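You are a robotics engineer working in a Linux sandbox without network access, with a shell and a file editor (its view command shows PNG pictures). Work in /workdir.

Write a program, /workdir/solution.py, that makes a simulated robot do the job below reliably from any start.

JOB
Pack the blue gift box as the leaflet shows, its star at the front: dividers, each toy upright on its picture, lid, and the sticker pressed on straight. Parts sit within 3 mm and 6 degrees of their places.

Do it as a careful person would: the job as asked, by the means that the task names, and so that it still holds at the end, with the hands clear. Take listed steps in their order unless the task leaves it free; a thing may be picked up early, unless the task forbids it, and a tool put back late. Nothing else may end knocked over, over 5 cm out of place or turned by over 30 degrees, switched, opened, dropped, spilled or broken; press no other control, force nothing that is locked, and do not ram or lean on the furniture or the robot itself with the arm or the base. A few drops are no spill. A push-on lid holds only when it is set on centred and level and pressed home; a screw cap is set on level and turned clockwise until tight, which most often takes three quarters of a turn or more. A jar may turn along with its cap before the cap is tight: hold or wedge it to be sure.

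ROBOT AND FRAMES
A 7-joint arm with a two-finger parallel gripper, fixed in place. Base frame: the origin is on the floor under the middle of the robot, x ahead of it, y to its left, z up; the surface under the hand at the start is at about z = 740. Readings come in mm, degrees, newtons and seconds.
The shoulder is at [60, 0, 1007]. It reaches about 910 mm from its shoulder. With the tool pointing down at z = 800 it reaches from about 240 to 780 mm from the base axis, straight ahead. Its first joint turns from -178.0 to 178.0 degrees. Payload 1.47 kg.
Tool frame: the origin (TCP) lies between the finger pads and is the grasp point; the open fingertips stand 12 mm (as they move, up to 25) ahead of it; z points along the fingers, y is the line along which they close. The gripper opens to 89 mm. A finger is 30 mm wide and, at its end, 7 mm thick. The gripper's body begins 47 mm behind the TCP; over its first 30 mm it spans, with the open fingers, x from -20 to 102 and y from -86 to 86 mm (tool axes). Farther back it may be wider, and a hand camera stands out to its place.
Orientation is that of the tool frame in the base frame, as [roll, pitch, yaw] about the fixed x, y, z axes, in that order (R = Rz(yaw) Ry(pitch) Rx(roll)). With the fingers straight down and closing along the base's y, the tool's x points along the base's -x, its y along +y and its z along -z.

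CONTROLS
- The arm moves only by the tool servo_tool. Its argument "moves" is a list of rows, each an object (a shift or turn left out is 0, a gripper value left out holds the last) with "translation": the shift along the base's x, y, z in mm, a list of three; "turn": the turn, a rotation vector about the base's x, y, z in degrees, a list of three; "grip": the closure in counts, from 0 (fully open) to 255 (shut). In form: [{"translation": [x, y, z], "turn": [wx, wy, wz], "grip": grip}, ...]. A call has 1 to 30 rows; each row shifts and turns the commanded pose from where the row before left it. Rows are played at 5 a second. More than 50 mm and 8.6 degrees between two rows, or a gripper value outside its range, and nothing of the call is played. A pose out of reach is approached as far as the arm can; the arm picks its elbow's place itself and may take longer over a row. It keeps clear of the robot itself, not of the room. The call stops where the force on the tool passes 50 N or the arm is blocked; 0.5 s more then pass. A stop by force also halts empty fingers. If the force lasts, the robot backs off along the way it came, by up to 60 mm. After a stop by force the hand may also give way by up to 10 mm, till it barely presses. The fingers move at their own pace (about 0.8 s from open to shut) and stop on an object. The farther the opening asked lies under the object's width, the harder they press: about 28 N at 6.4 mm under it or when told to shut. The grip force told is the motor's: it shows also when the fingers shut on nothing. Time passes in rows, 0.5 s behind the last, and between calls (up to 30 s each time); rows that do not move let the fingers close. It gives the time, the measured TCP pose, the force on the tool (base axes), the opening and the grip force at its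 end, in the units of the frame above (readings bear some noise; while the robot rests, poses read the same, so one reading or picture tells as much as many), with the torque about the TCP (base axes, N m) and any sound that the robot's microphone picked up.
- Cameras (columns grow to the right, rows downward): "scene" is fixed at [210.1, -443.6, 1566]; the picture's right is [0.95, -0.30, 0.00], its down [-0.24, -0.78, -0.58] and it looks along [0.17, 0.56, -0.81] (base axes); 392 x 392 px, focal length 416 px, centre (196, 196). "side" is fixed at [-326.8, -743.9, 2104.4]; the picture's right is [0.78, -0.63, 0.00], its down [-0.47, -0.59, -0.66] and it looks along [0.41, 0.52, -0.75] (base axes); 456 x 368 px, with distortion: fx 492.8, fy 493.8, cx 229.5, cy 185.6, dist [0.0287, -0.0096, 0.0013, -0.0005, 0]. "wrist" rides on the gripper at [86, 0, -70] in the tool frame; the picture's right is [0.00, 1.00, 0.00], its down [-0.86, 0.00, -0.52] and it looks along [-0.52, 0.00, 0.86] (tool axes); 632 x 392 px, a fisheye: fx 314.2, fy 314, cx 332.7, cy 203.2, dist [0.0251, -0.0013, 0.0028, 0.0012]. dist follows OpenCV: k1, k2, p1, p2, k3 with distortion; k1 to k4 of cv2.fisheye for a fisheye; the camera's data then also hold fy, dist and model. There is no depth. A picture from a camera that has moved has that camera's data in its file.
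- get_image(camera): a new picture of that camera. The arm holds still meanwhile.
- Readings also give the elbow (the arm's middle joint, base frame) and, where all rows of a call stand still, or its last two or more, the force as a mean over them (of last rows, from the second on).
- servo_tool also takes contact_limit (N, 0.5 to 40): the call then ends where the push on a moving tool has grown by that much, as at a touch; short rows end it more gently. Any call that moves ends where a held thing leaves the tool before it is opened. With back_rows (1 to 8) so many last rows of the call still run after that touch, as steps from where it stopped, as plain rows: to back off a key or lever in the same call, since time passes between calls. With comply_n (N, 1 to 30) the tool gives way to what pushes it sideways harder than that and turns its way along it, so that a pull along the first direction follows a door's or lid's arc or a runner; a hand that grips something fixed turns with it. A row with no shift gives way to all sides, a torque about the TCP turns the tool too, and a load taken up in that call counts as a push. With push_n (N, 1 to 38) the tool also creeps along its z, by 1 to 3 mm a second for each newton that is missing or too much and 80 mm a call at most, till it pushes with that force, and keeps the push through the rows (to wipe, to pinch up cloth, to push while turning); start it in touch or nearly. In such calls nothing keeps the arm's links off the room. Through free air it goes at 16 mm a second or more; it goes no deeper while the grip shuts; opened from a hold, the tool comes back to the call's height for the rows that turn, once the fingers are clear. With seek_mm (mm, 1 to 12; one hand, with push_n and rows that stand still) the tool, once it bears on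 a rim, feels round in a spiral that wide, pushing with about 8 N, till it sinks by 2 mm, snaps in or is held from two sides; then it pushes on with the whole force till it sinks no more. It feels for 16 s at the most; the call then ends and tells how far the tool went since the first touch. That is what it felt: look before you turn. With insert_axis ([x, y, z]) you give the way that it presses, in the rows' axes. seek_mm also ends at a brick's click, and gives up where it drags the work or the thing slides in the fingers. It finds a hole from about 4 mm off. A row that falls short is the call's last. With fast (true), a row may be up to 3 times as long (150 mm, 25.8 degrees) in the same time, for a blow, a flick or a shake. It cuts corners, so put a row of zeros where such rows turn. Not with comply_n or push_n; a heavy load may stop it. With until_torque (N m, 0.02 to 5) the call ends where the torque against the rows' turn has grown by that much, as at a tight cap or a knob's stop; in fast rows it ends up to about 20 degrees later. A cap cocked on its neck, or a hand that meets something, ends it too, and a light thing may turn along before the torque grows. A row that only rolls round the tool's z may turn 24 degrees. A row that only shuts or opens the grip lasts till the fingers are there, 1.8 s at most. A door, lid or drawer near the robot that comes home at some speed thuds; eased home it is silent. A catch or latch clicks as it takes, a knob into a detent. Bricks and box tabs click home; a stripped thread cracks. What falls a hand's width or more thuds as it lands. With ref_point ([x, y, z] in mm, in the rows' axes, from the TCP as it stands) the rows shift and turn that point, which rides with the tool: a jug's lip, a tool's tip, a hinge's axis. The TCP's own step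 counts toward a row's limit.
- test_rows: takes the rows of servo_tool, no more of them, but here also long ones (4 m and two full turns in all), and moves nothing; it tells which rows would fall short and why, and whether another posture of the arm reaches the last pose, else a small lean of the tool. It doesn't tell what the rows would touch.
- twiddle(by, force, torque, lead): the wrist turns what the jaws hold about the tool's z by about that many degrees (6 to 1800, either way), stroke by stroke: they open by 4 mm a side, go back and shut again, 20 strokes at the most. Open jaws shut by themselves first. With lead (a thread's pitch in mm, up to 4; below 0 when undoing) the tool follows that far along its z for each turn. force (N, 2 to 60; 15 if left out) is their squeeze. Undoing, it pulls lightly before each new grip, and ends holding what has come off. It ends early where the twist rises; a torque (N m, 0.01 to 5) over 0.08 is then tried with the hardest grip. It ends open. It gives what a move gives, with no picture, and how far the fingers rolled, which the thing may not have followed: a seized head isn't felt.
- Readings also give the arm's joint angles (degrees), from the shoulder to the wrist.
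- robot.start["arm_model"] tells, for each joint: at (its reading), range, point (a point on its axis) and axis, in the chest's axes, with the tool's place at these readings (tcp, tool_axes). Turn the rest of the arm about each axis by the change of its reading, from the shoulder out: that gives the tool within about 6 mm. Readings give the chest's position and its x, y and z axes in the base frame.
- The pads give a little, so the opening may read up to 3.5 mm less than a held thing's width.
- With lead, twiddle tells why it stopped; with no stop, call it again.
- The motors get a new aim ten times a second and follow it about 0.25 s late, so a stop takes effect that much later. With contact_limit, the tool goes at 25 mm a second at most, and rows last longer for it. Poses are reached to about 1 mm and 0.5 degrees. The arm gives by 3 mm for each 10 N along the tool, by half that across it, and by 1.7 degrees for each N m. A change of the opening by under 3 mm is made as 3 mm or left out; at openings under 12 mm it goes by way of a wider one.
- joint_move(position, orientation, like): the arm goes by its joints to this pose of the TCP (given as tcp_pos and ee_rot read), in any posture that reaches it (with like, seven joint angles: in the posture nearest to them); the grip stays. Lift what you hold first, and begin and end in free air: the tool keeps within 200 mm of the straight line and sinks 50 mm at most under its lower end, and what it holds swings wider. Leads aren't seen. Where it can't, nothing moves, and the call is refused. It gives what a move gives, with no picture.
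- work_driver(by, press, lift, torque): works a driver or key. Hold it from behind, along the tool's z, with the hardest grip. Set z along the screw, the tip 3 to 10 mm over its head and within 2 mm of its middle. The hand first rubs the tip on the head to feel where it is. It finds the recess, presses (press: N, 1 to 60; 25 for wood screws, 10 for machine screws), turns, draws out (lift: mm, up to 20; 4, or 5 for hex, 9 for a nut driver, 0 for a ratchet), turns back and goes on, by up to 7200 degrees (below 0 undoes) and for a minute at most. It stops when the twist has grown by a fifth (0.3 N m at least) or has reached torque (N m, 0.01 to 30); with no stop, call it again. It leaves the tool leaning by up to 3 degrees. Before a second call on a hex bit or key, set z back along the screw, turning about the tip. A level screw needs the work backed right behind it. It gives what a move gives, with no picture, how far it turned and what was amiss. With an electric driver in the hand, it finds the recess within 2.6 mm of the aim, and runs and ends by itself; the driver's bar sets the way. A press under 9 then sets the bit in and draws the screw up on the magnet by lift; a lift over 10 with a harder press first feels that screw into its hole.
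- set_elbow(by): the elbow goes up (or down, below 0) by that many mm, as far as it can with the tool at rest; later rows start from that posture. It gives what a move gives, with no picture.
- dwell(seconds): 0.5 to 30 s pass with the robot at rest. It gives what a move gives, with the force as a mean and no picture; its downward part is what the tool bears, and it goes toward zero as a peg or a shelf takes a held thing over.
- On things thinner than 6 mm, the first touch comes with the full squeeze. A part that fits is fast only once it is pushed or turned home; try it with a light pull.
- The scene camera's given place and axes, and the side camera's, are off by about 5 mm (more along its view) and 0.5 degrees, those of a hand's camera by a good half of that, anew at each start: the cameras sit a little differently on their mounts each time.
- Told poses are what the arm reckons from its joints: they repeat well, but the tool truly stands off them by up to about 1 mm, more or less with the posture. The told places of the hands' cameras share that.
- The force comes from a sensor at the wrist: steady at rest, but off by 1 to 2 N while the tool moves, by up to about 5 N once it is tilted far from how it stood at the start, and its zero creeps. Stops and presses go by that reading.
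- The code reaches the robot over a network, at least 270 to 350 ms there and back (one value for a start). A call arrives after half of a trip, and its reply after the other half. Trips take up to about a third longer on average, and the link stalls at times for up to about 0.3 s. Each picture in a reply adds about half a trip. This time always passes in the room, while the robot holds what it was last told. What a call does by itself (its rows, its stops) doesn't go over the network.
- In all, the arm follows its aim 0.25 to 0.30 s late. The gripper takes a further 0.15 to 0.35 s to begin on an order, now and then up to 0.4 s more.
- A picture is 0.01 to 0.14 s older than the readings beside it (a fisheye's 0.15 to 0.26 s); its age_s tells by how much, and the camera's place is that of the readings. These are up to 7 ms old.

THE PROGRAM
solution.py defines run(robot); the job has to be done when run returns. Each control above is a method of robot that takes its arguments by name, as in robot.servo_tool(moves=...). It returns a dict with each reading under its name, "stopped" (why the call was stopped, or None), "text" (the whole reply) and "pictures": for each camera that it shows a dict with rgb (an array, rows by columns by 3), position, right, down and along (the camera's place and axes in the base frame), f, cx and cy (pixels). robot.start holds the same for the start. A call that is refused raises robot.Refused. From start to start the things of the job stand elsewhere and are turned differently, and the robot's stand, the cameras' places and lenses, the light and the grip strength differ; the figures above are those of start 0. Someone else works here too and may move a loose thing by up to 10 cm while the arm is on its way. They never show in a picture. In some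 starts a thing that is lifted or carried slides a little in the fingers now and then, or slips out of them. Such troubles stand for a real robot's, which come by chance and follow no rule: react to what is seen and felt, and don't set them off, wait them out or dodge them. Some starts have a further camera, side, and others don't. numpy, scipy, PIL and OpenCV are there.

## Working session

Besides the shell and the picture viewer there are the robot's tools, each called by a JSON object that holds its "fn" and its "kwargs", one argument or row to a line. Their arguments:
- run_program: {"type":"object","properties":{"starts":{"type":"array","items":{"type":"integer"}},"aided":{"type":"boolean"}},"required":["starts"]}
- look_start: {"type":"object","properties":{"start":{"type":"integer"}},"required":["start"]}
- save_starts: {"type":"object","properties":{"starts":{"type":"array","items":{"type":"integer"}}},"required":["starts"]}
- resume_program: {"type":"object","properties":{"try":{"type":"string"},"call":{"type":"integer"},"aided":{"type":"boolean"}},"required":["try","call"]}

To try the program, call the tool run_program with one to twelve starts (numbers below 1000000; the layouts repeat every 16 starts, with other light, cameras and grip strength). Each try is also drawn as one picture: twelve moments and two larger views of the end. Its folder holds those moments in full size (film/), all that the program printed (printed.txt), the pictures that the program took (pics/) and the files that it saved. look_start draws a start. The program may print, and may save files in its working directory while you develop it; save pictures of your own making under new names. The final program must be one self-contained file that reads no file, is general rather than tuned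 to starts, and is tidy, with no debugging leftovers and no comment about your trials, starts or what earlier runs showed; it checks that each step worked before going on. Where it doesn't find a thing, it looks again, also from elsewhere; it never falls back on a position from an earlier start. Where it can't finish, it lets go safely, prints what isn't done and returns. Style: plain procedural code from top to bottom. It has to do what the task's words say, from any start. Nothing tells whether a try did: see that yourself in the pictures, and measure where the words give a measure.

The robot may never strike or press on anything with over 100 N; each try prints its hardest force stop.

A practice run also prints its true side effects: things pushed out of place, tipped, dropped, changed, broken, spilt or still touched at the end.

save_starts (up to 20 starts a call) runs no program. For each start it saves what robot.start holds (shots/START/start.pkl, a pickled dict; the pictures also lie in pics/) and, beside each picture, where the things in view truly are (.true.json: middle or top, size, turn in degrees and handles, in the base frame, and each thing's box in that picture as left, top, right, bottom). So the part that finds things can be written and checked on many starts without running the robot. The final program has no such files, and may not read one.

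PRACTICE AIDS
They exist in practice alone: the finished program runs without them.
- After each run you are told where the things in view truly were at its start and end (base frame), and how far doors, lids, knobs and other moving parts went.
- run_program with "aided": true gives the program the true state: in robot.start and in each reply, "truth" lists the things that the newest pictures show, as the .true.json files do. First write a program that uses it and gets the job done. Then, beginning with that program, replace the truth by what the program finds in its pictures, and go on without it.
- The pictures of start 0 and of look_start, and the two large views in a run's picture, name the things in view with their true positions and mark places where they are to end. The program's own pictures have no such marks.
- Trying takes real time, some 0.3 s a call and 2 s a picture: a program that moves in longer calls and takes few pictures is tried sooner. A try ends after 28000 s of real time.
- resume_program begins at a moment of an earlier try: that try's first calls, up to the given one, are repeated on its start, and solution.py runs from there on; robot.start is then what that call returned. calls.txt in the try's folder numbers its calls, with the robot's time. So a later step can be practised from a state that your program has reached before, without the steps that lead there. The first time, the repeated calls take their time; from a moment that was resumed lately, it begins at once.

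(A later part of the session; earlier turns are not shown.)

```bash
cd /workdir; cat src/e_steps.py src/f_main.py; cat dev/dbg.py dev/x1.py; cat mk.sh
```

```text
# ---------------------------------------------------------------- finding things

def survey(robot, radius, side):
    """Pictures all round the front of the robot, looking along the arc to one side."""
    open_to(robot, 89)
    angles = sorted(range(-40, 111, 30), reverse=bool(bearing(ARM['pose'][0]) > 35))
    return [look_from(robot, (polar(angle, radius, 315), pointing(angle + 90 * side, -10))) for angle in angles]


def footprints(kind):
    """The ground that the large things cover, where kind is not to be sought."""
    halves = {'box': (88, 79), 'lid': (92, 83), 'sticker': (20, 20)}
    return [(pose, halves[name]) for name, pose in W['seen'].items() if name in halves and name != kind]


def guesses(robot, kind):
    """Places to try for a thing: where it was last seen, then what more and more pictures show."""
    def likely(views):
        return [pose for pose, _ in seek(views, kind, footprints(kind))]

    last = W['seen'].get(kind)
    yield from [last] if last else likely(W['survey'])[:2 if kind in DIVIDERS else 1]
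    open_to(robot, 89)
    near = last[0] if last else ARM['pose'][0]
    yield from likely([look_from(robot, overhead(near, 330, offset, -25)) for offset in (100, -100)])[:1]
    for radius, side in ((430, -1), (560, 1)):
        W['survey'] = survey(robot, radius, side)
        yield from likely(W['survey'])[:2]


def locate(robot, kind, stand, opening):
    """Finds a thing and ends with the hand at stand(pose) above it. Gives its pose as seen from there, and the view."""
    for pose in guesses(robot, kind):
        open_to(robot, opening)
        for _ in range(3):
            guess = pose
            view = look_from(robot, stand(guess))
            pose = refit([view], kind, guess, STANDING, 16)
            if pose is None:
                break
            if np.less_equal(apart(pose, guess), (6, 4)).all():
                return pose, view
    raise Trouble(f'the {kind} was not found')


def study_table(robot):
    """Finds everything. The box is measured from all sides, and with it the camera's mount and the table's height."""
    W['survey'] = survey(robot, 430, -1)
    for box in guesses(robot, 'box'):
        views = [look_from(robot, overhead(box[0], *stand)) for stand in
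                 ((260, -60, 0), (230, -90, -30), (260, -180, 0), (340, -180, 0), (330, -270, -30), (260, -300, 0))]
        box, agreement, _ = fit_edges(views, box_edges, box, (15, 15, 5, 0, 0, 5, 4, 4, 4, 0.4, 0.4, 0.4), 16)
        if agreement > 0.75:
            W['table'] = box[0][2]
            W['seen']['box'], W['cells'] = read_floor(views + W['survey'], box)
            break
        W['mount'] = np.zeros(6)
    require('box' in W['seen'], 'the box was not found')
    for kind in ['lid', 'sticker', *TOYS]:
        for pose, _ in seek(W['survey'], kind, footprints(kind))[:1]:
            W['seen'][kind] = pose


def keep_box(box):
    """Notes a new pose of the box, with the front that is nearest to the last one. What is packed goes along."""
    last = W['seen']['box']
    box = box[0], box[1] @ about_z(180 * (box[1][:, 0] @ last[1][:, 0] < 0))
    packed = {kind: pose for kind, pose in W['seen'].items() if kind in TOYS and within_box(pose[0])}
    W['seen'].update({kind: (outward(box, inward(last, pose[0])), pose[1]) for kind, pose in packed.items()}, box=box)


def find_box(robot):
    keep_box(locate(robot, 'box', lambda box: overhead(box[0], 250, -180, 0), 89)[0])


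def in_box(x, y, z, yaw):
    """A place in the box's frame, turned by yaw or its opposite, whichever suits the arm."""
    box = W['seen']['box']
    front = heading(box[1][:, 0])
    return np.array([x, y, z], float), about_z(easy_yaw(outward(box, (x, y, z)), front + yaw) - front)


# ---------------------------------------------------------------- taking and placing

def take(robot, kind, place, grasp, narrowest):
    """Grips the thing at a place from above and lifts it. Its x axis is taken to lie along the fingers' faces."""
    opening = ARM['width']
    travel(robot, raised(grasp, 60))
    move(robot, raised(grasp, 28))
    require(move(robot, grasp, 5, contact_limit=6), f'the fingers met something at the {kind}')
    grip(robot, 0)
    require(narrowest < ARM['width'] < opening - 3, f'the fingers missed the {kind}')
    held = compose(inverse(ARM['aim']), (place, about_z(heading(grasp[1][:, 1]) - 90)))
    along, across = unit(held[1][:, 0] * [1, 0, 1]), np.array([0.0, 1.0, 0.0])
    LOAD.update(kind=kind, narrowest=narrowest, source=grasp,
                held=(held[0] * [1, 0, 1], np.array([along, across, np.cross(along, across)]).T))
    W['fallen'].pop(kind, None)
    lift(robot, 30, 8)
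    lift(robot, 45, 20)


def let_go(robot, wider):
    LOAD.clear()
    grip(robot, ARM['width'] + wider)
    lift(robot, 28, 10)
    lift(robot, 50)


def sink(robot, pose):
    """Lowers the tool to a pose and on until it bears. Gives how far above the pose it stopped."""
    if move(robot, raised(pose, 6), 3, contact_limit=5):
        move(robot, raised(pose, -6), 1.5, contact_limit=5)
    return ARM['pose'][0][2] - pose[0][2]


def free_hand(robot):
    """Sets a load down where it was taken, and leaves the hand empty above the things."""
    if LOAD:
        source = LOAD['source']
        lift(robot, max(source[0][2] + 75 - ARM['pose'][0][2], 0), 15)
        travel(robot, raised(source, 75))
        sink(robot, source)
    let_go(robot, 10)


def goal(place):
    """The tool pose that has the load at a place in the box's frame."""
    return compose(compose(W['seen']['box'], place), inverse(LOAD['held']))


def measure_load(view):
    """Corrects the pose of the load in the tool's frame."""
    if LOAD['kind'] not in TOYS:
        spread = (6, 2, 6, 4, 4, 3) if LOAD['kind'] == 'lid' else (6, 1, 0, 0, 0, 0)
        pose = refit([view], LOAD['kind'], compose(view['tool'], LOAD['held']), spread, 24)
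        if pose:
            LOAD['held'] = compose(inverse(view['tool']), pose)


def line_up(robot, place, hover):
    """Hovers above a place in the box's frame, and measures from there the load and, unless that hides it, the box."""
    for _ in range(4):
        before = goal(place)
        view = look_from(robot, raised(before, hover))
        measure_load(view)
        box = W['seen']['box'] if LOAD['kind'] == 'lid' else refit([view], 'box', W['seen']['box'], STANDING, 16)
        if box is None:
            find_box(robot)
        else:
            keep_box(box)
            if apart(goal(place), before)[0] < 12:
                return
    raise Trouble('the box would not stay in place')


def press(robot, place, yaw, force):
    """Presses on a place with the shut fingertips. Gives how far above it they stopped."""
    pose = tips_at(place, pointing(yaw), 0)
    if move(robot, raised(pose, 3), 5, contact_limit=force):
        move(robot, raised(pose, -4 - force * 0.35), 1.5, contact_limit=force)
    return ARM['pose'][0][2] - pose[0][2]


# ---------------------------------------------------------------- dividers

def divider_grasp(pose):
    return tips_at(pose[0] - 13 * UP, pointing(easy_yaw(pose[0], heading(pose[1][:, 0])), -12), 3)


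def slip_between_walls(robot, place):
    """Dips the divider's near end into the box, leads it to the wall and levels it. True where it is between the walls."""
    corner = np.array([-DIVIDERS[LOAD['kind']][0] / 2, 0, -36])

    def dipped(gap, height, slope):
        axes = turn([0, -slope, 0])
        return goal(compose(place, (corner + [gap, 0, height] - axes @ corner, axes)))

    move(robot, dipped(2.5, 66, 4))
    return follow(robot, [dipped(2.5, 50, 4), dipped(-0.7, 50, 4), dipped(-1.9, 50, 0)], 1.5, contact_limit=5)


def divider_seated(robot, kind, place):
    """Presses near both ends of a divider's place. True where its top edge is felt there."""
    top = compose(W['seen']['box'], place)
    yaw = heading(top[1][:, 0])
    open_to(robot, 0)
    heights = []
    for side in (-1, 1):
        spot = outward(top, (side * (DIVIDERS[kind][0] / 2 - 27), 0, 0))
        travel(robot, tips_at(spot + 45 * UP, pointing(yaw), 0))
        heights.append(press(robot, spot, yaw, 6))
        lift(robot, 45 - heights[-1])
    return max(np.abs(heights)) < 3


def fit_divider(robot, kind, x, y, yaw):
    pose, _ = locate(robot, kind, lambda guess: raised(divider_grasp(guess), 90), 20)
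    take(robot, kind, pose[0], divider_grasp(pose), 1.5)
    place = in_box(x, y, 40, yaw)
    for _ in range(3):
        line_up(robot, place, 92)
        if slip_between_walls(robot, place):
            for aside in (0, 0, 0.8, -0.8):
                view = look(robot)
                measure_load(view)
                keep_box(refit([view], 'box', W['seen']['box'], STANDING, 10) or W['seen']['box'])
                aim = goal(nudged(place, np.array([0, aside, 0, 0, 0, 0])))
                move(robot, raised(aim, 43), 3, contact_limit=5)
                height = sink(robot, aim)
                if height < 7:
                    let_go(robot, 10)
                    require(divider_seated(robot, kind, place), f'a {kind} is not down in its guides')
                    return
                lift(robot, 50 - height, 5)
        lift(robot, 30, 10)
    raise Trouble(f'a {kind} would not go in')


# ---------------------------------------------------------------- toys

def grip_width(kind):
    outline = np.array(TOYS[kind][0])
    return 2 * np.interp(np.arange(GRIP_HEIGHT.get(kind, 37.5), 52), *outline.T, right=0).max()


def obstacles(kind):
    """Points on the upper outlines of what stands about."""
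    ring = np.array([about_z(angle)[:, 0] * 15 for angle in range(0, 360, 20)]) + 24 * UP
    shapes = {'box': np.vstack([frame_marks(88, 79), frame_marks(85, 76)]) + 62 * UP,
              'lid': frame_marks(45, 10) + 44 * UP,
              'sticker': np.vstack([frame_marks(22, 28), frame_marks(56, 55) + [0, 52, 0]])}
    return np.vstack([outward(pose, shapes.get(name, ring)) for name, pose in W['seen'].items() if name != kind])


def clearance(tool, opening, points):
    """How far the hand at a pose stays from the points; below zero where they are in its way."""
    x, y, z = inward(tool, points).T
    tip, half = tip_reach(opening), opening / 2
    parts = ((0, 15, half + 7, tip), (0, 15, half + 13, tip - 8), (0, 18, half + 28, tip - 38), (41, 61, 86, -47))
    gaps = np.array([[abs(x - middle) - long, abs(y) - wide, z - front] for middle, long, wide, front in parts])
    return (np.linalg.norm(np.maximum(gaps, 0), axis=1) + np.minimum(gaps.max(1), 0)).min()


def toy_grasp(kind, pose):
    """The grasp from above, and its opening, that keeps the hand clear of the neighbours and the arm within reach."""
    around = obstacles(kind)
    around = around[np.argsort(np.linalg.norm(around - pose[0], axis=1))[:400]]
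    tips = pose[0] + (GRIP_HEIGHT.get(kind, 37.5) - 26) * UP
    front = heading(W['seen']['box'][1][:, 0])
    options = []
    for yaw, pitch, lean, spare in product(range(0, 360, 15), (0, -7, 7, -14, 14, -21, 21, -28), (0, -6, 6), (14, 8)):
        grasp = tips_at(tips, pointing(front + yaw, pitch) @ turn([lean, 0, 0]), grip_width(kind))
        if abs(roll(grasp)) < 150:
            opening = grip_width(kind) + spare
            strain = max(205 - stretch(grasp), stretch(raised(grasp, 30)) - 638, 0)
            options.append((max(12 - clearance(grasp, opening, around), 0) ** 2 + 3 * strain + abs(pitch)
                            + 5 * abs(lean) - 5 * spare + abs(roll(grasp)) / 30, grasp, opening))
    return min(options, key=lambda option: option[0])[1:]


def find_toy(robot, kind):
    """Looks straight down on a toy. Gives how far it stands from its place in the box."""
    def stand(guess):
        return camera_at(guess[0], 210, pointing(heading(toy_grasp(kind, guess)[0][1][:, 1]) - 90, -15))

    pose, view = locate(robot, kind, stand, 60)
    if within_box(pose[0]):
        keep_box(refit([view], 'box', W['seen']['box'], STANDING, 16) or W['seen']['box'])
    W['seen'][kind] = pose
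    return np.linalg.norm(inward(W['seen']['box'], pose[0])[:2] - W['cells'][kind])


def toy_place(kind):
    """A toy's place in the box. The fingers close along a wall, and in a corner they lean away from the other."""
    x, y = W['cells'][kind]
    place = in_box(x, y, 30, 0 if 76 - abs(y) > 85 - abs(x) else 90)
    lean = np.clip(grip_width(kind) / 2 - 10.5, 0, 5) if x and y else 0
    axes = turn([0, -np.sign(x) * lean, 0])
    return place[0] - 26 * UP + 26 * axes[:, 2], axes @ place[1]


def pack_toy(robot, kind):
    if find_toy(robot, kind) < 2:
        return
    grasp, opening = toy_grasp(kind, W['seen'][kind])
    open_to(robot, opening)
    take(robot, kind, W['seen'][kind][0], grasp, 6)
    place = toy_place(kind)
    for _ in range(2):
        line_up(robot, place, 85)
        move(robot, raised(goal(place), 62))
        height = sink(robot, goal(place))
        if height < 8:
            let_go(robot, 8)
            W['seen'][kind] = compose(W['seen']['box'], (np.array([*W['cells'][kind], 30]), np.eye(3)))
            require(find_toy(robot, kind) < 2, f'the {kind} is not on its picture')
            return
        lift(robot, 70 - height, 10)
    raise Trouble(f'the {kind} would not go in')


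# ---------------------------------------------------------------- lid

def lid_grasp(pose):
    """The grasp across the bow's knot, leaning as far as the arm's reach needs."""
    yaw = easy_yaw(pose[0], heading(pose[1][:, 0]))
    for pitch in range(0, -36, -5):
        grasp = tips_at(outward(pose, (0, 0, 25.5 + 15 * np.sin(np.radians(-pitch)))), pointing(yaw, pitch), 19)
        if stretch(raised(grasp, 30)) < 638:
            break
    return grasp


def lid_seated(robot):
    """Presses on the bow's knot. True where the lid is right down."""
    lid = compose(W['seen']['box'], in_box(0, 0, 43, 0))
    knot, yaw = outward(lid, (0, 0, 40)), heading(lid[1][:, 0])
    open_to(robot, 0)
    travel(robot, tips_at(knot + 35 * UP, pointing(yaw), 0))
    for force in (20, 37):
        height = press(robot, knot, yaw, force)
        lift(robot, 35 - height)
        if height < 1.5:
            break
    return abs(height) < 2.5


def close_lid(robot):
    find_box(robot)
    W['seen']['lid'], _ = locate(robot, 'lid', lambda guess: raised(lid_grasp(guess), 110), 36)
    take(robot, 'lid', W['seen']['lid'][0], lid_grasp(W['seen']['lid']), 12)
    place = in_box(0, 0, 43, 0)
    for aside in ((0, 0), (0, 0), (1, 1), (-1, -1), (1, -1), (-1, 1)):
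        line_up(robot, place, 60)
        aim = goal(nudged(place, np.array([*aside, 0, 0, 0, 0])))
        move(robot, raised(aim, 30))
        height = sink(robot, aim)
        if height < 15:
            let_go(robot, 16)
            W['seen']['lid'] = compose(W['seen']['box'], place)
            require(lid_seated(robot), 'the lid is not right down')
            return
        lift(robot, 35 - height, 10)
    raise Trouble('the lid would not go on')


# ---------------------------------------------------------------- sticker

def pinch(frame, along, height, lean, flip):
    """A tool pose with the fingertips over a frame's y axis, their faces across it, leaning to point along it."""
    return compose(frame, tips_at(np.array([0, along, height]), turn([lean, 0, 0]) @ pointing(flip), 3))


def sticker_place():
    return compose(W['seen']['box'], (np.array([53, -47, 65.0]), np.eye(3)))


def sticker_flip(sticker):
    """Which way round the hand takes the sticker, so that the last joint suits the feeder and the lid."""
    return min((0, 180), key=lambda flip: max(abs(roll(pinch(sticker, 0, 0, 0, flip))),
                                              abs(roll(pinch(sticker_place(), 0, 0, 0, flip))) - 30))


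def peel_sticker(robot):
    """Scoops the overhanging end up on one finger, pinches it and peels the sticker off."""
    sticker, _ = locate(robot, 'sticker', lambda guess: pinch(guess, -10, 85, 0, sticker_flip(guess)), 32)
    W['seen']['sticker'] = sticker
    flip = sticker_flip(sticker)
    open_to(robot, 18)
    move(robot, pinch(sticker, -38, 40, 42, flip))
    require(move(robot, pinch(sticker, -38, -2, 42, flip), 5, contact_limit=8), 'the hand met something at the feeder')
    move(robot, pinch(sticker, -15.6, -2, 42, flip), 5)
    move(robot, pinch(sticker, -13, 4, 42, flip), 2)
    grip(robot, 0)
    pinched = refit([look(robot)], 'free end', sticker, STANDING, 16)
    require(pinched, 'the sticker is not between the fingers')
    LOAD.update(kind='sticker', narrowest=-1, flip=flip, held=compose(inverse(ARM['aim']), pinched),
                seat=compose(inverse(pinched), sticker))
    move(robot, pinch(sticker, -21, 36, 42, flip), 3)
    move(robot, pinch(sticker, -21, 96, 42, flip), 10)
    move(robot, pinch(sticker, -21, 110, 10, flip))


def rolling_out(frame, slopes):
    """Tool poses that keep the sticker's free edge in place while its free end takes these slopes."""
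    share = np.linspace(0, 1, 50) ** 2
    bends = [np.radians(slope + (80 - slope) * share) for slope in slopes]
    return [pinch(frame, 28 - 41.3 * np.cos(bend).mean(), 41.3 * np.sin(bend).mean(), 10, LOAD['flip'])
            for bend in bends]


# ---------------------------------------------------------------- the job

def persist(robot, step, *arguments):
    """Does a step. Where it goes wrong, frees the hand and tries again."""
    for left in range(5, -1, -1):
        try:
            return step(robot, *arguments)
        except Trouble:
            try:
                free_hand(robot)
            except Trouble:
                let_go(robot, 10)
            if not left:
                raise


def run(robot):
    note(robot.start)
    study_table(robot)
    for kind, x, y, yaw in (('long divider', 0, 24.75, 0), ('long divider', 0, -24.75, 0),
                            ('short divider', 27.75, 0, 90), ('short divider', -27.75, 0, 90)):
        persist(robot, fit_divider, kind, x, y, yaw)
    for kind in W['cells']:
        persist(robot, pack_toy, kind)
    persist(robot, close_lid)


# ======== practice wrapper
import pickle, sys, time
np.set_printoptions(precision=1, suppress=True, linewidth=200)
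_LOG = open('log.txt', 'w'); _N = {'pic': 0, 'call': 0, 'truth': [], 'all': {}}
def _log(*a): print(*a, file=_LOG, flush=True)
def _p(pose): return None if pose is None else f"{pose[0]} {Rotation.from_matrix(pose[1]).as_euler('xyz', degrees=True)}"
def _chain():
    f = sys._getframe(2); o = []
    while f and f.f_code.co_name not in ('run', '_run'):
        if f.f_code.co_name[0] not in '<_' and f.f_code.co_name not in ('follow', 'g', 'look', 'look_from', 'persist'): o.append(f.f_code.co_name)
        f = f.f_back
    return '<'.join(o[:3])
def _held():
    T = [t for t in _N['truth'] if LOAD and LOAD['kind'] in t['name']]
    if not T: return ''
    t = min(T, key=lambda t: np.linalg.norm(t['centre'] - outward(ARM['pose'], (0, 0, 30))))
    return f"HELD {t['name']} {inward(ARM['pose'], t['centre'])} tilt {t['tilt']} w {ARM['width']}"
class _Spy:
    def __init__(s, r): s.r = r; s.start = r.start; s.Refused = r.Refused
    def __getattr__(s, n):
        def call(**k):
            _N['call'] += 1
            try: r = getattr(s.r, n)(**k)
            except s.r.Refused as e:
                _N['call'] -= 1; _log('  REFUSED', n, str(e)[:160], k if n == 'joint_move' else ''); raise
            if n == 'get_image':
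                name = f"p{_N['pic']:03d}"; _N['pic'] += 1; _N['truth'] = r.get('truth', [])
                pickle.dump(dict(r, p=ARM['pose'][0], R=ARM['pose'][1], width=ARM['width'], W={k: v for k, v in W.items() if k != 'survey'}, LOAD=dict(LOAD), call=_N['call']), open(name + '.pkl', 'wb'))
                _log(f"#{_N['call']} {name}", _chain(), _held())
            else:
                snd = [l for l in r['text'].split('\n') if 'sound' in l or 'heard' in l]
                _log(f" #{_N['call']} {r['time_s']:.0f}s", _chain(), r['tcp_pos'], 'F', r['contact_force'], 'w', r['width'], 'q', [int(a) for a in r['joint angles']], *(['STOP', r['stopped'][15:50]] if r['stopped'] else []), *snd)
                if snd or (r['stopped'] and 'contact_limit' not in k): print('!', _N['call'], _chain(), LOAD.get('kind'), round(r['tcp_pos'][2]), (r['stopped'] or '')[15:45], *snd)
            return r
        return call
def _wrap(name, fmt):
    if name not in globals(): return
    f = globals()[name]
    def g(*a, **k):
        r = f(*a, **k); _log('   ', name, fmt(r, *a)); return r
    globals()[name] = g
def _tr(kind, pose):
    t = [t for t in _N['truth'] if kind.replace('free end', 'sticker') in t['name']]
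    if not t or pose is None: return ''
    t = min(t, key=lambda t: np.linalg.norm(t['centre'] - pose[0])); return f"TRUE {t['centre']} {t['yaw']} tilt {t['tilt']}"
def _rel(kind):
    b = [t for t in _N['truth'] if 'gift box' in t['name']]; t = [t for t in _N['truth'] if kind in t['name']]
    if not b or not t: return None
    box = W['seen']['box']
    return box[1].T @ (np.array(t[0]['centre']) - b[0]['centre'])
_wrap('refit', lambda r, v, kind, pose, *a: f"{kind} {_p(r)} d {None if r is None else inward(pose, r[0])} q {_N.get('q', 0):.2f} {_tr(kind, r or pose)}")
_wrap('measure_load', lambda r, v: f"{LOAD['kind']} {_p(LOAD['held'])}")
_wrap('seek', lambda r, v, kind, *a: f"{kind} {[(p[0][:2].round().tolist(), round(float(q), 2)) for p, q in r[:3]]}")
_wrap('study_table', lambda r, *a: f"{W['mount']} {_p(W['seen']['box'])} {list(W['cells'])}")
_wrap('find_toy', lambda r, robot, kind: f"{kind} {r:.1f} " + (f"ERR {inward(W['seen']['box'], W['seen'][kind][0])[:2] - W['cells'][kind]} true {None if _rel(kind) is None else _rel(kind)[:2] - W['cells'][kind]}" if r < 30 else ''))
for _n in ('sink', 'press'): _wrap(_n, lambda r, *a: f'{r:.1f}')
for _n in ('slip_between_walls', 'divider_seated', 'lid_seated'): _wrap(_n, lambda r, *a: r)
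for _n in ('fit_edges', 'fit_toy'):
    def _g(*a, _f=globals()[_n], **k):
        r = _f(*a, **k); _N['q'] = r[1]; return r
    globals()[_n] = _g
def _init(s, text):
    Exception.__init__(s, text); print('T', _N['call'], text); _log('TROUBLE', text)
Trouble.__init__ = _init
_run = run
def run(robot):
    t = time.process_time()
    try: _run(_Spy(robot))
    except Trouble as e: print('GAVE UP', e)
    finally: print('cpu', round(time.process_time() - t), 'pics', _N['pic'])


def _st(robot, tag):
    v = look(robot); T = sticker_place()
    t = [t for t in _N['truth'] if 'sticker' in t['name']]; b = [t for t in _N['truth'] if 'lid' in t['name']]
    p = refit([v], 'free end', T, STANDING, 16)
    l = refit([v], 'lid', W['seen']['lid'], STANDING, 16)
    print(tag, f"p{_N['pic']-1:03d}", 'true', t and b and (T[1].T @ (np.array(t[0]['centre']) - b[0]['centre']) - [53, -47, 0], wrap(t[0]['yaw'] - heading(T[1][:, 0])).round(), t[0]['foot_top_z']), 'fit', p and _p(compose(inverse(T), p)), round(_N['q'], 2), 'lid', l and inward(W['seen']['lid'], l[0])[:2])
def run(robot):
    note(robot.start)
    study_table(robot)
    persist(robot, close_lid)
    peel_sticker(robot)
    print('seat', _p(LOAD['seat']), 'flip', LOAD['flip'])
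    frame = compose(sticker_place(), LOAD['seat']); flip = LOAD['flip']
    path = rolling_out(frame, (80, 65, 45, 20, 0))
    travel(robot, raised(path[0], 30)); _st(robot, 'hover')
    move(robot, raised(path[0], 4), 10)
    follow(robot, path[:3], 2); _st(robot, 'a45')
    follow(robot, path[3:4], 2); _st(robot, 'a20')
    follow(robot, path[4:], 2); _st(robot, 'a0')
    follow(robot, path[::-1] + [raised(path[0], 15)], 2); _st(robot, 'peeled')
    follow(robot, [raised(path[0], 4)] + path, 2); _st(robot, 'a0')
    move(robot, pinch(frame, -8.5, 10, 10, flip), 2); _st(robot, 'h10')
    LOAD.clear(); grip(robot, 7); _st(robot, 'open')
    move(robot, pinch(frame, -17, 6, 10, flip), 2); _st(robot, 'r17')
    move(robot, pinch(frame, -27, 5, 10, flip), 2); _st(robot, 'r27')
    move(robot, pinch(frame, -42, 5, 10, flip), 2); _st(robot, 'r42')
    move(robot, pinch(frame, -45, 60, 10, flip), 10); _st(robot, 'up')
#!/bin/bash
cd /workdir; cat src/a_head.py src/b_vision.py src/c_find.py src/d_move.py src/e_steps.py $( [ -f src/f_main.py ] && echo src/f_main.py ) "$@" > solution.py; python3 -m py_compile solution.py; wc -l solution.py
```

```bash
cd /workdir; ls runs | tail -8; ls runs/027*; ls runs/027*/* | head -80; cat dev/lg.sh dev/lib.py dev/mo.py
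```

```text
023_start0
024_start0
024_start2
025_start0
025_start2
026_start0
027_start0
027_start2
runs/027_start0:
calls.txt
film
film.png
log.txt
p000.pkl
p001.pkl
p002.pkl
p003.pkl
p004.pkl
p005.pkl
p006.pkl
p007.pkl
p008.pkl
p009.pkl
p010.pkl
p011.pkl
p012.pkl
p013.pkl
p014.pkl
p015.pkl
p016.pkl
p017.pkl
p018.pkl
p019.pkl
p020.pkl
p021.pkl
p022.pkl
p023.pkl
p024.pkl
p025.pkl
p026.pkl
p027.pkl
p028.pkl
pics
printed.txt
solution.py

runs/027_start2:
calls.txt
film
film.png
log.txt
p000.pkl
p001.pkl
p002.pkl
p003.pkl
p004.pkl
p005.pkl
p006.pkl
p007.pkl
p008.pkl
p009.pkl
p010.pkl
p011.pkl
p012.pkl
p013.pkl
p014.pkl
p015.pkl
p016.pkl
pics
printed.txt
solution.py
runs/027_start0/calls.txt
runs/027_start0/film.png
runs/027_start0/log.txt
runs/027_start0/p000.pkl
runs/027_start0/p001.pkl
runs/027_start0/p002.pkl
runs/027_start0/p003.pkl
runs/027_start0/p004.pkl
runs/027_start0/p005.pkl
runs/027_start0/p006.pkl
runs/027_start0/p007.pkl
runs/027_start0/p008.pkl
runs/027_start0/p009.pkl
runs/027_start0/p010.pkl
runs/027_start0/p011.pkl
runs/027_start0/p012.pkl
runs/027_start0/p013.pkl
runs/027_start0/p014.pkl
runs/027_start0/p015.pkl
runs/027_start0/p016.pkl
runs/027_start0/p017.pkl
runs/027_start0/p018.pkl
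runs/027_start0/p019.pkl
runs/027_start0/p020.pkl
runs/027_start0/p021.pkl
runs/027_start0/p022.pkl
runs/027_start0/p023.pkl
runs/027_start0/p024.pkl
runs/027_start0/p025.pkl
runs/027_start0/p026.pkl
runs/027_start0/p027.pkl
runs/027_start0/p028.pkl
runs/027_start0/printed.txt
runs/027_start0/solution.py
runs/027_start2/calls.txt
runs/027_start2/film.png
runs/027_start2/log.txt
runs/027_start2/p000.pkl
runs/027_start2/p001.pkl
runs/027_start2/p002.pkl
runs/027_start2/p003.pkl
runs/027_start2/p004.pkl
runs/027_start2/p005.pkl
runs/027_start2/p006.pkl
runs/027_start2/p007.pkl
runs/027_start2/p008.pkl
runs/027_start2/p009.pkl
runs/027_start2/p010.pkl
runs/027_start2/p011.pkl
runs/027_start2/p012.pkl
runs/027_start2/p013.pkl
runs/027_start2/p014.pkl
runs/027_start2/p015.pkl
runs/027_start2/p016.pkl
runs/027_start2/printed.txt
runs/027_start2/solution.py

runs/027_start0/film:
00_0s.png
01_10s.png
02_26s.png
03_40s.png
04_51s.png
05_82s.png
06_96s.png
07_118s.png
08_132s.png
09_148s.png
10_176s.png
11_191s.png

runs/027_start0/pics:
000_scene.json
000_scene.png
000_side.json
000_side.png
000_wrist.json
000_wrist.png
003_wrist.json
003_wrist.png
#!/bin/bash
# lg.sh run from to : compact log
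sed -n "${2:-1},${3:-9999}p" /workdir/runs/$1/log.txt | sed -E 's/ q \[[^]]*\]//; s/ +/ /g; s/\[ /[/g; s/ \]/]/g; s/STOP stopped in row/STOP/; s/lower_into_box/lib/g' | grep -v 'swing<\|move<travel' | cut -c1-${4:-170}
import glob,pickle,time,sys
for f in ('a_head','b_vision','c_find'):
    try: exec(compile(open(f'/workdir/src/{f}.py').read(),f,'exec'))
    except FileNotFoundError: pass
np.set_printoptions(precision=2, suppress=True, linewidth=200)
RUNS=sorted(glob.glob('/workdir/runs/01[12]_start*'))
def things(d):
    T={}
    for f in [d+'/start.pkl']+sorted(glob.glob(d+'/sv*.pkl')+glob.glob(d+'/cal*.pkl')):
        for t in pickle.load(open(f,'rb'))['truth']: T[(t['name'],tuple(t['centre']))]=t
    o={}
    for (n,c),t in T.items(): o.setdefault(n.replace('wooden ',''),[]).append(np.r_[c,t['yaw']])
    return o
def lv(f):
    r=pickle.load(open(f if f.endswith('pkl') else f+'.pkl','rb'))
    v=make_view(r['pictures']['wrist'],r['width']); v['raw']=r['pictures']['wrist']['rgb']; v['rec']=r
    return v
def save(f, im): cv2.imwrite('/workdir/v/' + f + '.png', np.ascontiguousarray(im[:, :, ::-1]) if im.ndim == 3 else im)
PAL=np.array([(190,160,110),(255,255,255),(40,40,40),(40,70,200),(250,220,0),(220,20,20),(20,170,40),(0,170,170),(130,40,170),(255,130,200),(255,130,0),(120,70,30),(150,150,150),(230,230,170)],float)
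def paint(v): return np.clip(np.tensordot(v['class']*v['free'],PAL[:len(v['class'])],(0,0)),0,255).astype(np.uint8)
def mont(O,nc,sc=1,name='t'):
    O=list(O)
    while len(O)%nc: O.append(O[0]*0)
    save(name,cv2.resize(np.vstack([np.hstack(O[i:i+nc]) for i in range(0,len(O),nc)]),None,fx=sc,fy=sc,interpolation=cv2.INTER_CUBIC if sc>1 else cv2.INTER_AREA))

def lw(n):
    f=n if n.startswith('/') else '/workdir/runs/'+n; f=f[:-4] if f.endswith('.pkl') else f
    W.update(pickle.load(open(f+'.pkl','rb')).get('W',{})); return lv(f)
def tru(v,kind,near=None):
    T=[t for t in v['rec']['truth'] if kind in t['name']]
    return min(T,key=lambda t:np.linalg.norm(t['centre']-(v['tool'][0] if near is None else near))) if T else None
def piclog(run):
    import re
    return [(m.group(1),l) for l in open(f'/workdir/runs/{run}/log.txt') if (m:=re.match(r'#\d+ (p\d+)',l))]
def draw_toy(im,v,kind,pose,sc=1,off=(0,0),col=(0,255,0)):
    for r in toy_rings(kind)[0]: cv2.polylines(im,[np.int32(((project(v,outward(pose,r))-off+.5)*sc)*16)],True,col,1,cv2.LINE_AA,4)
import pickle,cv2,numpy as np,sys
# usage: mo.py cols scale x0,y0,x1,y1 run/name ...
nc=int(sys.argv[1]); sc=float(sys.argv[2]); c=[int(a) for a in sys.argv[3].split(',')] if ',' in sys.argv[3] else [0,0,632,392]
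def g(n):
    P=pickle.load(open('/workdir/runs/'+n+'.pkl','rb')); P=P['pictures'] if 'pictures' in P else {0:P}
    a=list(P.values())[0]['rgb'][:,:,::-1].copy()
    a=cv2.copyMakeBorder(a,0,392-a.shape[0],0,632-a.shape[1],0)[c[1]:c[3],c[0]:c[2]]
    a=cv2.resize(a,None,fx=sc,fy=sc,interpolation=cv2.INTER_CUBIC if sc>1 else cv2.INTER_AREA)
    cv2.putText(a,n.split('start')[-1],(5,15),0,.5,(0,0,255),1); return a
O=[g(n) for n in sys.argv[4:]]
while len(O)%nc: O.append(O[0]*0)
cv2.imwrite('/workdir/v/t.png',np.vstack([np.hstack(O[i:i+nc]) for i in range(0,len(O),nc)]))
```

```bash
cd /workdir; cat runs/027_start0/printed.txt; grep -n "p0" runs/027_start0/log.txt | tail -16; tail -45 runs/027_start0/log.txt | sed -E 's/ q \[[^]]*\]//; s/ +/ /g' | cut -c1-170; cd dev; python3 mo.py 4 1.2 180,60,480,330 027_start0/p016 027_start0/p017 027_start0/p018 027_start0/p019 027_start0/p020 027_start0/p022 027_start0/p023 027_start0/p024 027_start0/p025 027_start0/p026 027_start0/p027 027_start0/p028
```

```text
seat [ 2.7 -1.8  0. ] [0.  0.  0.5] flip 180
hover p017 true (array([ 2.5, 20.9, 53. ]), np.float64(1.0), [832.0, 887.0]) fit None 0.79 lid [0.3 0.5]
a45 p018 true (array([ 1.4, 15.9, 22. ]), np.float64(1.0), [805.0, 850.0]) fit [-2.4  3.8  0. ] [0.  0.  0.4] 0.72 lid [0.2 0.7]
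a20 p019 true (array([ 1.3, 11.9, 17. ]), np.float64(1.0), [805.0, 841.0]) fit [ 1.8 -0.5  0. ] [0.  0.  0.7] 0.57 lid [-0.4  1.3]
a0 p020 true (array([ 1.3,  9.9, 13. ]), np.float64(1.0), [805.0, 832.0]) fit [-0.5 -1.2  0. ] [0.  0.  0.6] 0.59 lid [-0.2  1.3]
peeled p021 true (array([ 1.6, 23.9, 37. ]), np.float64(1.0), [816.0, 872.0]) fit None 0.76 lid [ 0.9 -3.1]
a0 p022 true (array([ 1.4, 12.9, 13. ]), np.float64(1.0), [805.0, 832.0]) fit [-1.4 -0.6  0. ] [0.  0.  0.6] 0.65 lid [-0.3 -2. ]
h10 p023 true (array([ 1.4, 12.9,  9. ]), np.float64(1.0), [805.0, 826.0]) fit [ 1.8 -1.8  0. ] [0.  0.  0.6] 0.54 lid [-0.7 -3.3]
open p024 true (array([ 1.3, 11.9,  8. ]), np.float64(-0.0), [806.0, 825.0]) fit [ 1.8 -1.6  0. ] [0.  0.  0.5] 0.46 lid None
r17 p025 true (array([1.3, 7.9, 6. ]), np.float64(-0.0), [806.0, 821.0]) fit [-0.3  1.4  0. ] [0. 0. 0.] 0.52 lid [-2.8 -2.4]
r27 p026 true (array([0.2, 6. , 5. ]), np.float64(-1.0), [805.0, 820.0]) fit [ 2.3 -9.6  0. ] [ 0.   0.  -1.5] 0.53 lid [-1.9 -9.8]
r42 p027 true (array([-0.8,  5. ,  4. ]), np.float64(-2.0), [805.0, 818.0]) fit None 0.58 lid [  0.8 -24.8]
up p028 true (array([-5.9, -1.9, -1. ]), np.float64(-8.0), [806.0, 807.0]) fit None 0.11 lid None
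cpu 17 pics 29
55:#41 p013 locate<close_lid 
66:#51 p014 line_up<close_lid HELD ribboned lid [ 0.1 -0.5 30.3] tilt 0 w 18.9
86:#66 p015 locate<peel_sticker 
94:#73 p016 peel_sticker 
101:#79 p017  HELD gift sticker [ 0.9  0.3 42. ] tilt 80 w 0.4
106:#82 p018  HELD gift sticker [  0.5 -10.9  38.2] tilt 54 w 0.4
110:#84 p019  HELD gift sticker [ -0.1 -14.8  34.8] tilt 41 w 0.4
114:#86 p020  HELD gift sticker [  0.6 -17.1  30.5] tilt 27 w 0.4
118:#88 p021  HELD gift sticker [-0.1  0.1 41.9] tilt 80 w 0.4
122:#90 p022  HELD gift sticker [  0.3 -17.2  30.7] tilt 21 w 0.4
126:#92 p023  HELD gift sticker [ -0.2 -18.2  28.4] tilt 1 w 0.4
130:#94 p024  
134:#96 p025  
138:#98 p026  
142:#100 p027  
146:#102 p028  
 #80 150s move [446.5, 106.6, 874.3] F [0.1, 0.0, 0.1] w 0.4
 #81 153s [431.6, 107.0, 863.7] F [0.2, -0.2, 0.2] w 0.4
#82 p018 HELD gift sticker [ 0.5 -10.9 38.2] tilt 54 w 0.4
 refit free end [436. 111.4 805.3] [ 0. 0. -88.5] d [-2.4 3.8 0. ] q 0.78 TRUE [449.0, 107.0, 828.0] -88.0 tilt 54
 refit lid [478.9 162.6 783.3] [ 0. 0. -89.2] d [0.2 0.7 0. ] q 0.72 TRUE [479.0, 162.0, 806.0] -89.0 tilt 0
 #83 156s [424.3, 106.3, 854.7] F [0.1, 0.0, 0.3] w 0.4
#84 p019 HELD gift sticker [ -0.1 -14.8 34.8] tilt 41 w 0.4
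 refit free end [431.8 107.1 805.3] [ 0. 0. -88.2] d [ 1.8 -0.5 0. ] q 0.71 TRUE [445.0, 107.0, 823.0] -88.0 tilt 41
 refit lid [479.5 163.3 783.3] [ 0. 0. -89.3] d [-0.4 1.3 0. ] q 0.57 TRUE [479.0, 162.0, 806.0] -89.0 tilt 0
 #85 158s [420.8, 107.0, 846.0] F [0.1, 0.2, 0.2] w 0.4
#86 p020 HELD gift sticker [ 0.6 -17.1 30.5] tilt 27 w 0.4
 refit free end [431. 109.4 805.3] [ 0. 0. -88.3] d [-0.5 -1.2 0. ] q 0.88 TRUE [443.0, 107.0, 819.0] -88.0 tilt 27
 refit lid [479.5 163.1 783.3] [ 0. 0. -89.6] d [-0.2 1.3 0. ] q 0.59 TRUE [479.0, 162.0, 806.0] -89.0 tilt 0
 #87 166s [446.7, 106.7, 885.3] F [0.3, 0.0, 0.1] w 0.4
#88 p021 HELD gift sticker [-0.1 0.1 41.9] tilt 80 w 0.4
 refit free end None d None q 0.28 TRUE [454.0, 107.0, 844.0] -88.0 tilt 80
 refit lid [475.1 161.9 783.3] [ 0. 0. -89.2] d [ 0.9 -3.1 0. ] q 0.76 TRUE [476.0, 162.0, 807.0] -89.0 tilt 0
 #89 173s [420.7, 106.7, 846.2] F [0.6, -0.7, 0.2] w 0.4
#90 p022 HELD gift sticker [ 0.3 -17.2 30.7] tilt 21 w 0.4
 refit free end [431.7 110.3 805.3] [ 0. 0. -88.3] d [-1.4 -0.6 0. ] q 0.81 TRUE [443.0, 107.0, 819.0] -88.0 tilt 21
 refit lid [476.2 163.1 783.3] [ 0. 0. -89.8] d [-0.3 -2. 0. ] q 0.65 TRUE [476.0, 162.0, 806.0] -89.0 tilt 0
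 #91 176s move [418.1, 106.2, 839.8] F [0.4, 0.0, 0.4] w 0.4
#92 p023 HELD gift sticker [ -0.2 -18.2 28.4] tilt 1 w 0.4
 refit free end [430.5 107.1 805.3] [ 0. 0. -88.3] d [ 1.8 -1.8 0. ] q 0.76 TRUE [441.0, 107.0, 815.0] -88.0 tilt 1
 refit lid [474.9 163.5 783.3] [ 0. 0. -89.9] d [-0.7 -3.3 0. ] q 0.54 TRUE [474.0, 162.0, 806.0] -89.0 tilt 0
 #93 178s grip [418.3, 106.3, 839.9] F [0.2, -0.1, 0.3] w 5.2
#94 p024 
 refit free end [430.7 107.1 805.3] [ 0. 0. -88.4] d [ 1.8 -1.6 0. ] q 0.84 TRUE [440.0, 107.0, 816.0] -89.0 tilt 1
 refit lid None d None q 0.46 TRUE [474.0, 162.0, 808.0] -89.0 tilt 1
 #95 181s move [410.5, 106.8, 836.1] F [1.0, -0.4, 1.1] w 5.7
#96 p025 
 refit free end [433.7 109.3 805.3] [ 0. 0. -88.9] d [-0.3 1.4 0. ] q 0.78 TRUE [435.0, 107.0, 814.0] -89.0 tilt 1
 refit lid [475.7 165.6 783.3] [ 0. 0. -91.8] d [-2.8 -2.4 0. ] q 0.52 TRUE [473.0, 162.0, 808.0] -90.0 tilt 1
 #97 184s move [399.7, 107.0, 834.4] F [1.3, -1.2, 2.2] w 6.3
#98 p026 
 refit free end [422.7 106.4 805.3] [ 0. 0. -90.4] d [ 2.3 -9.6 0. ] q 0.78 TRUE [425.0, 107.0, 812.0] -90.0 tilt 0
 refit lid [468.4 164.5 783.3] [ 0. 0. -93.7] d [-1.9 -9.8 0. ] q 0.53 TRUE [465.0, 161.0, 807.0] -91.0 tilt 0
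 #99 187s move [384.6, 106.2, 834.8] F [1.3, 0.5, 1.9] w 6.1
#100 p027 
 refit free end None d None q 0.03 TRUE [411.0, 106.0, 811.0] -91.0 tilt 0
 refit lid [453.4 161.6 783.3] [ 0. 0. -92.3] d [ 0.8 -24.8 0. ] q 0.58 TRUE [452.0, 159.0, 807.0] -92.0 tilt 0
 #101 190s move [380.8, 106.2, 889.7] F [0.3, -0.4, 0.0] w 5.2
#102 p028 
 refit free end None d None q 0.00 TRUE [388.0, 104.0, 806.0] -97.0 tilt 0
 refit lid None d None q 0.11 TRUE [436.0, 152.0, 807.0] -99.0 tilt 0
```

View /workdir/v/t.png

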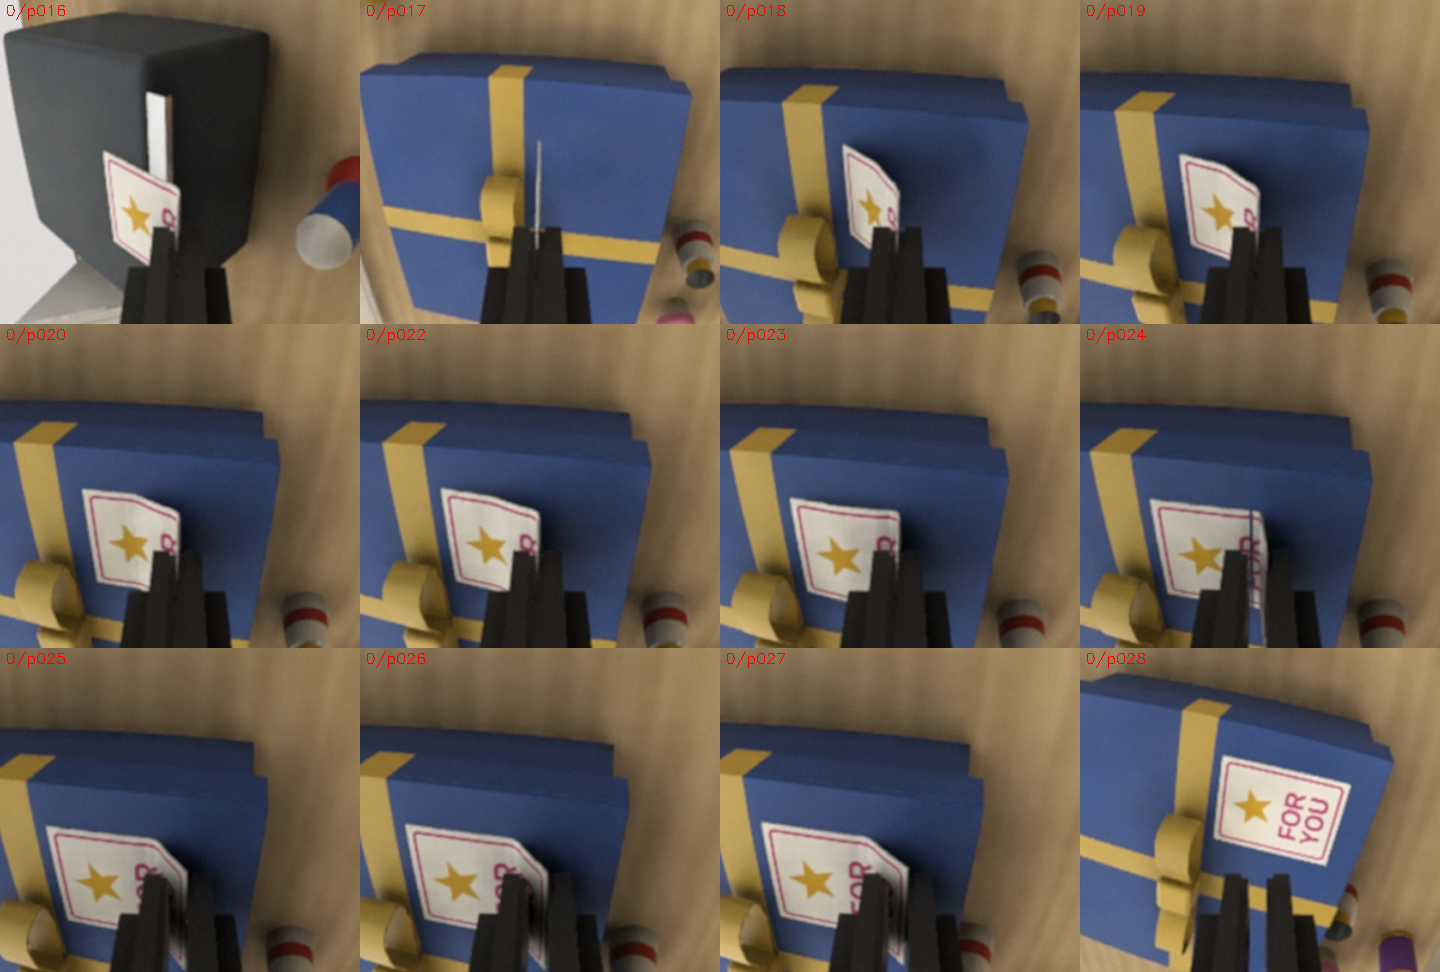

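```bash
cd /workdir/dev; python3 mo.py 3 3.6 225,165,365,290 027_start0/p019 027_start0/p020 027_start0/p023 027_start0/p024 027_start0/p025 027_start0/p027
```

```text
(no output)
```

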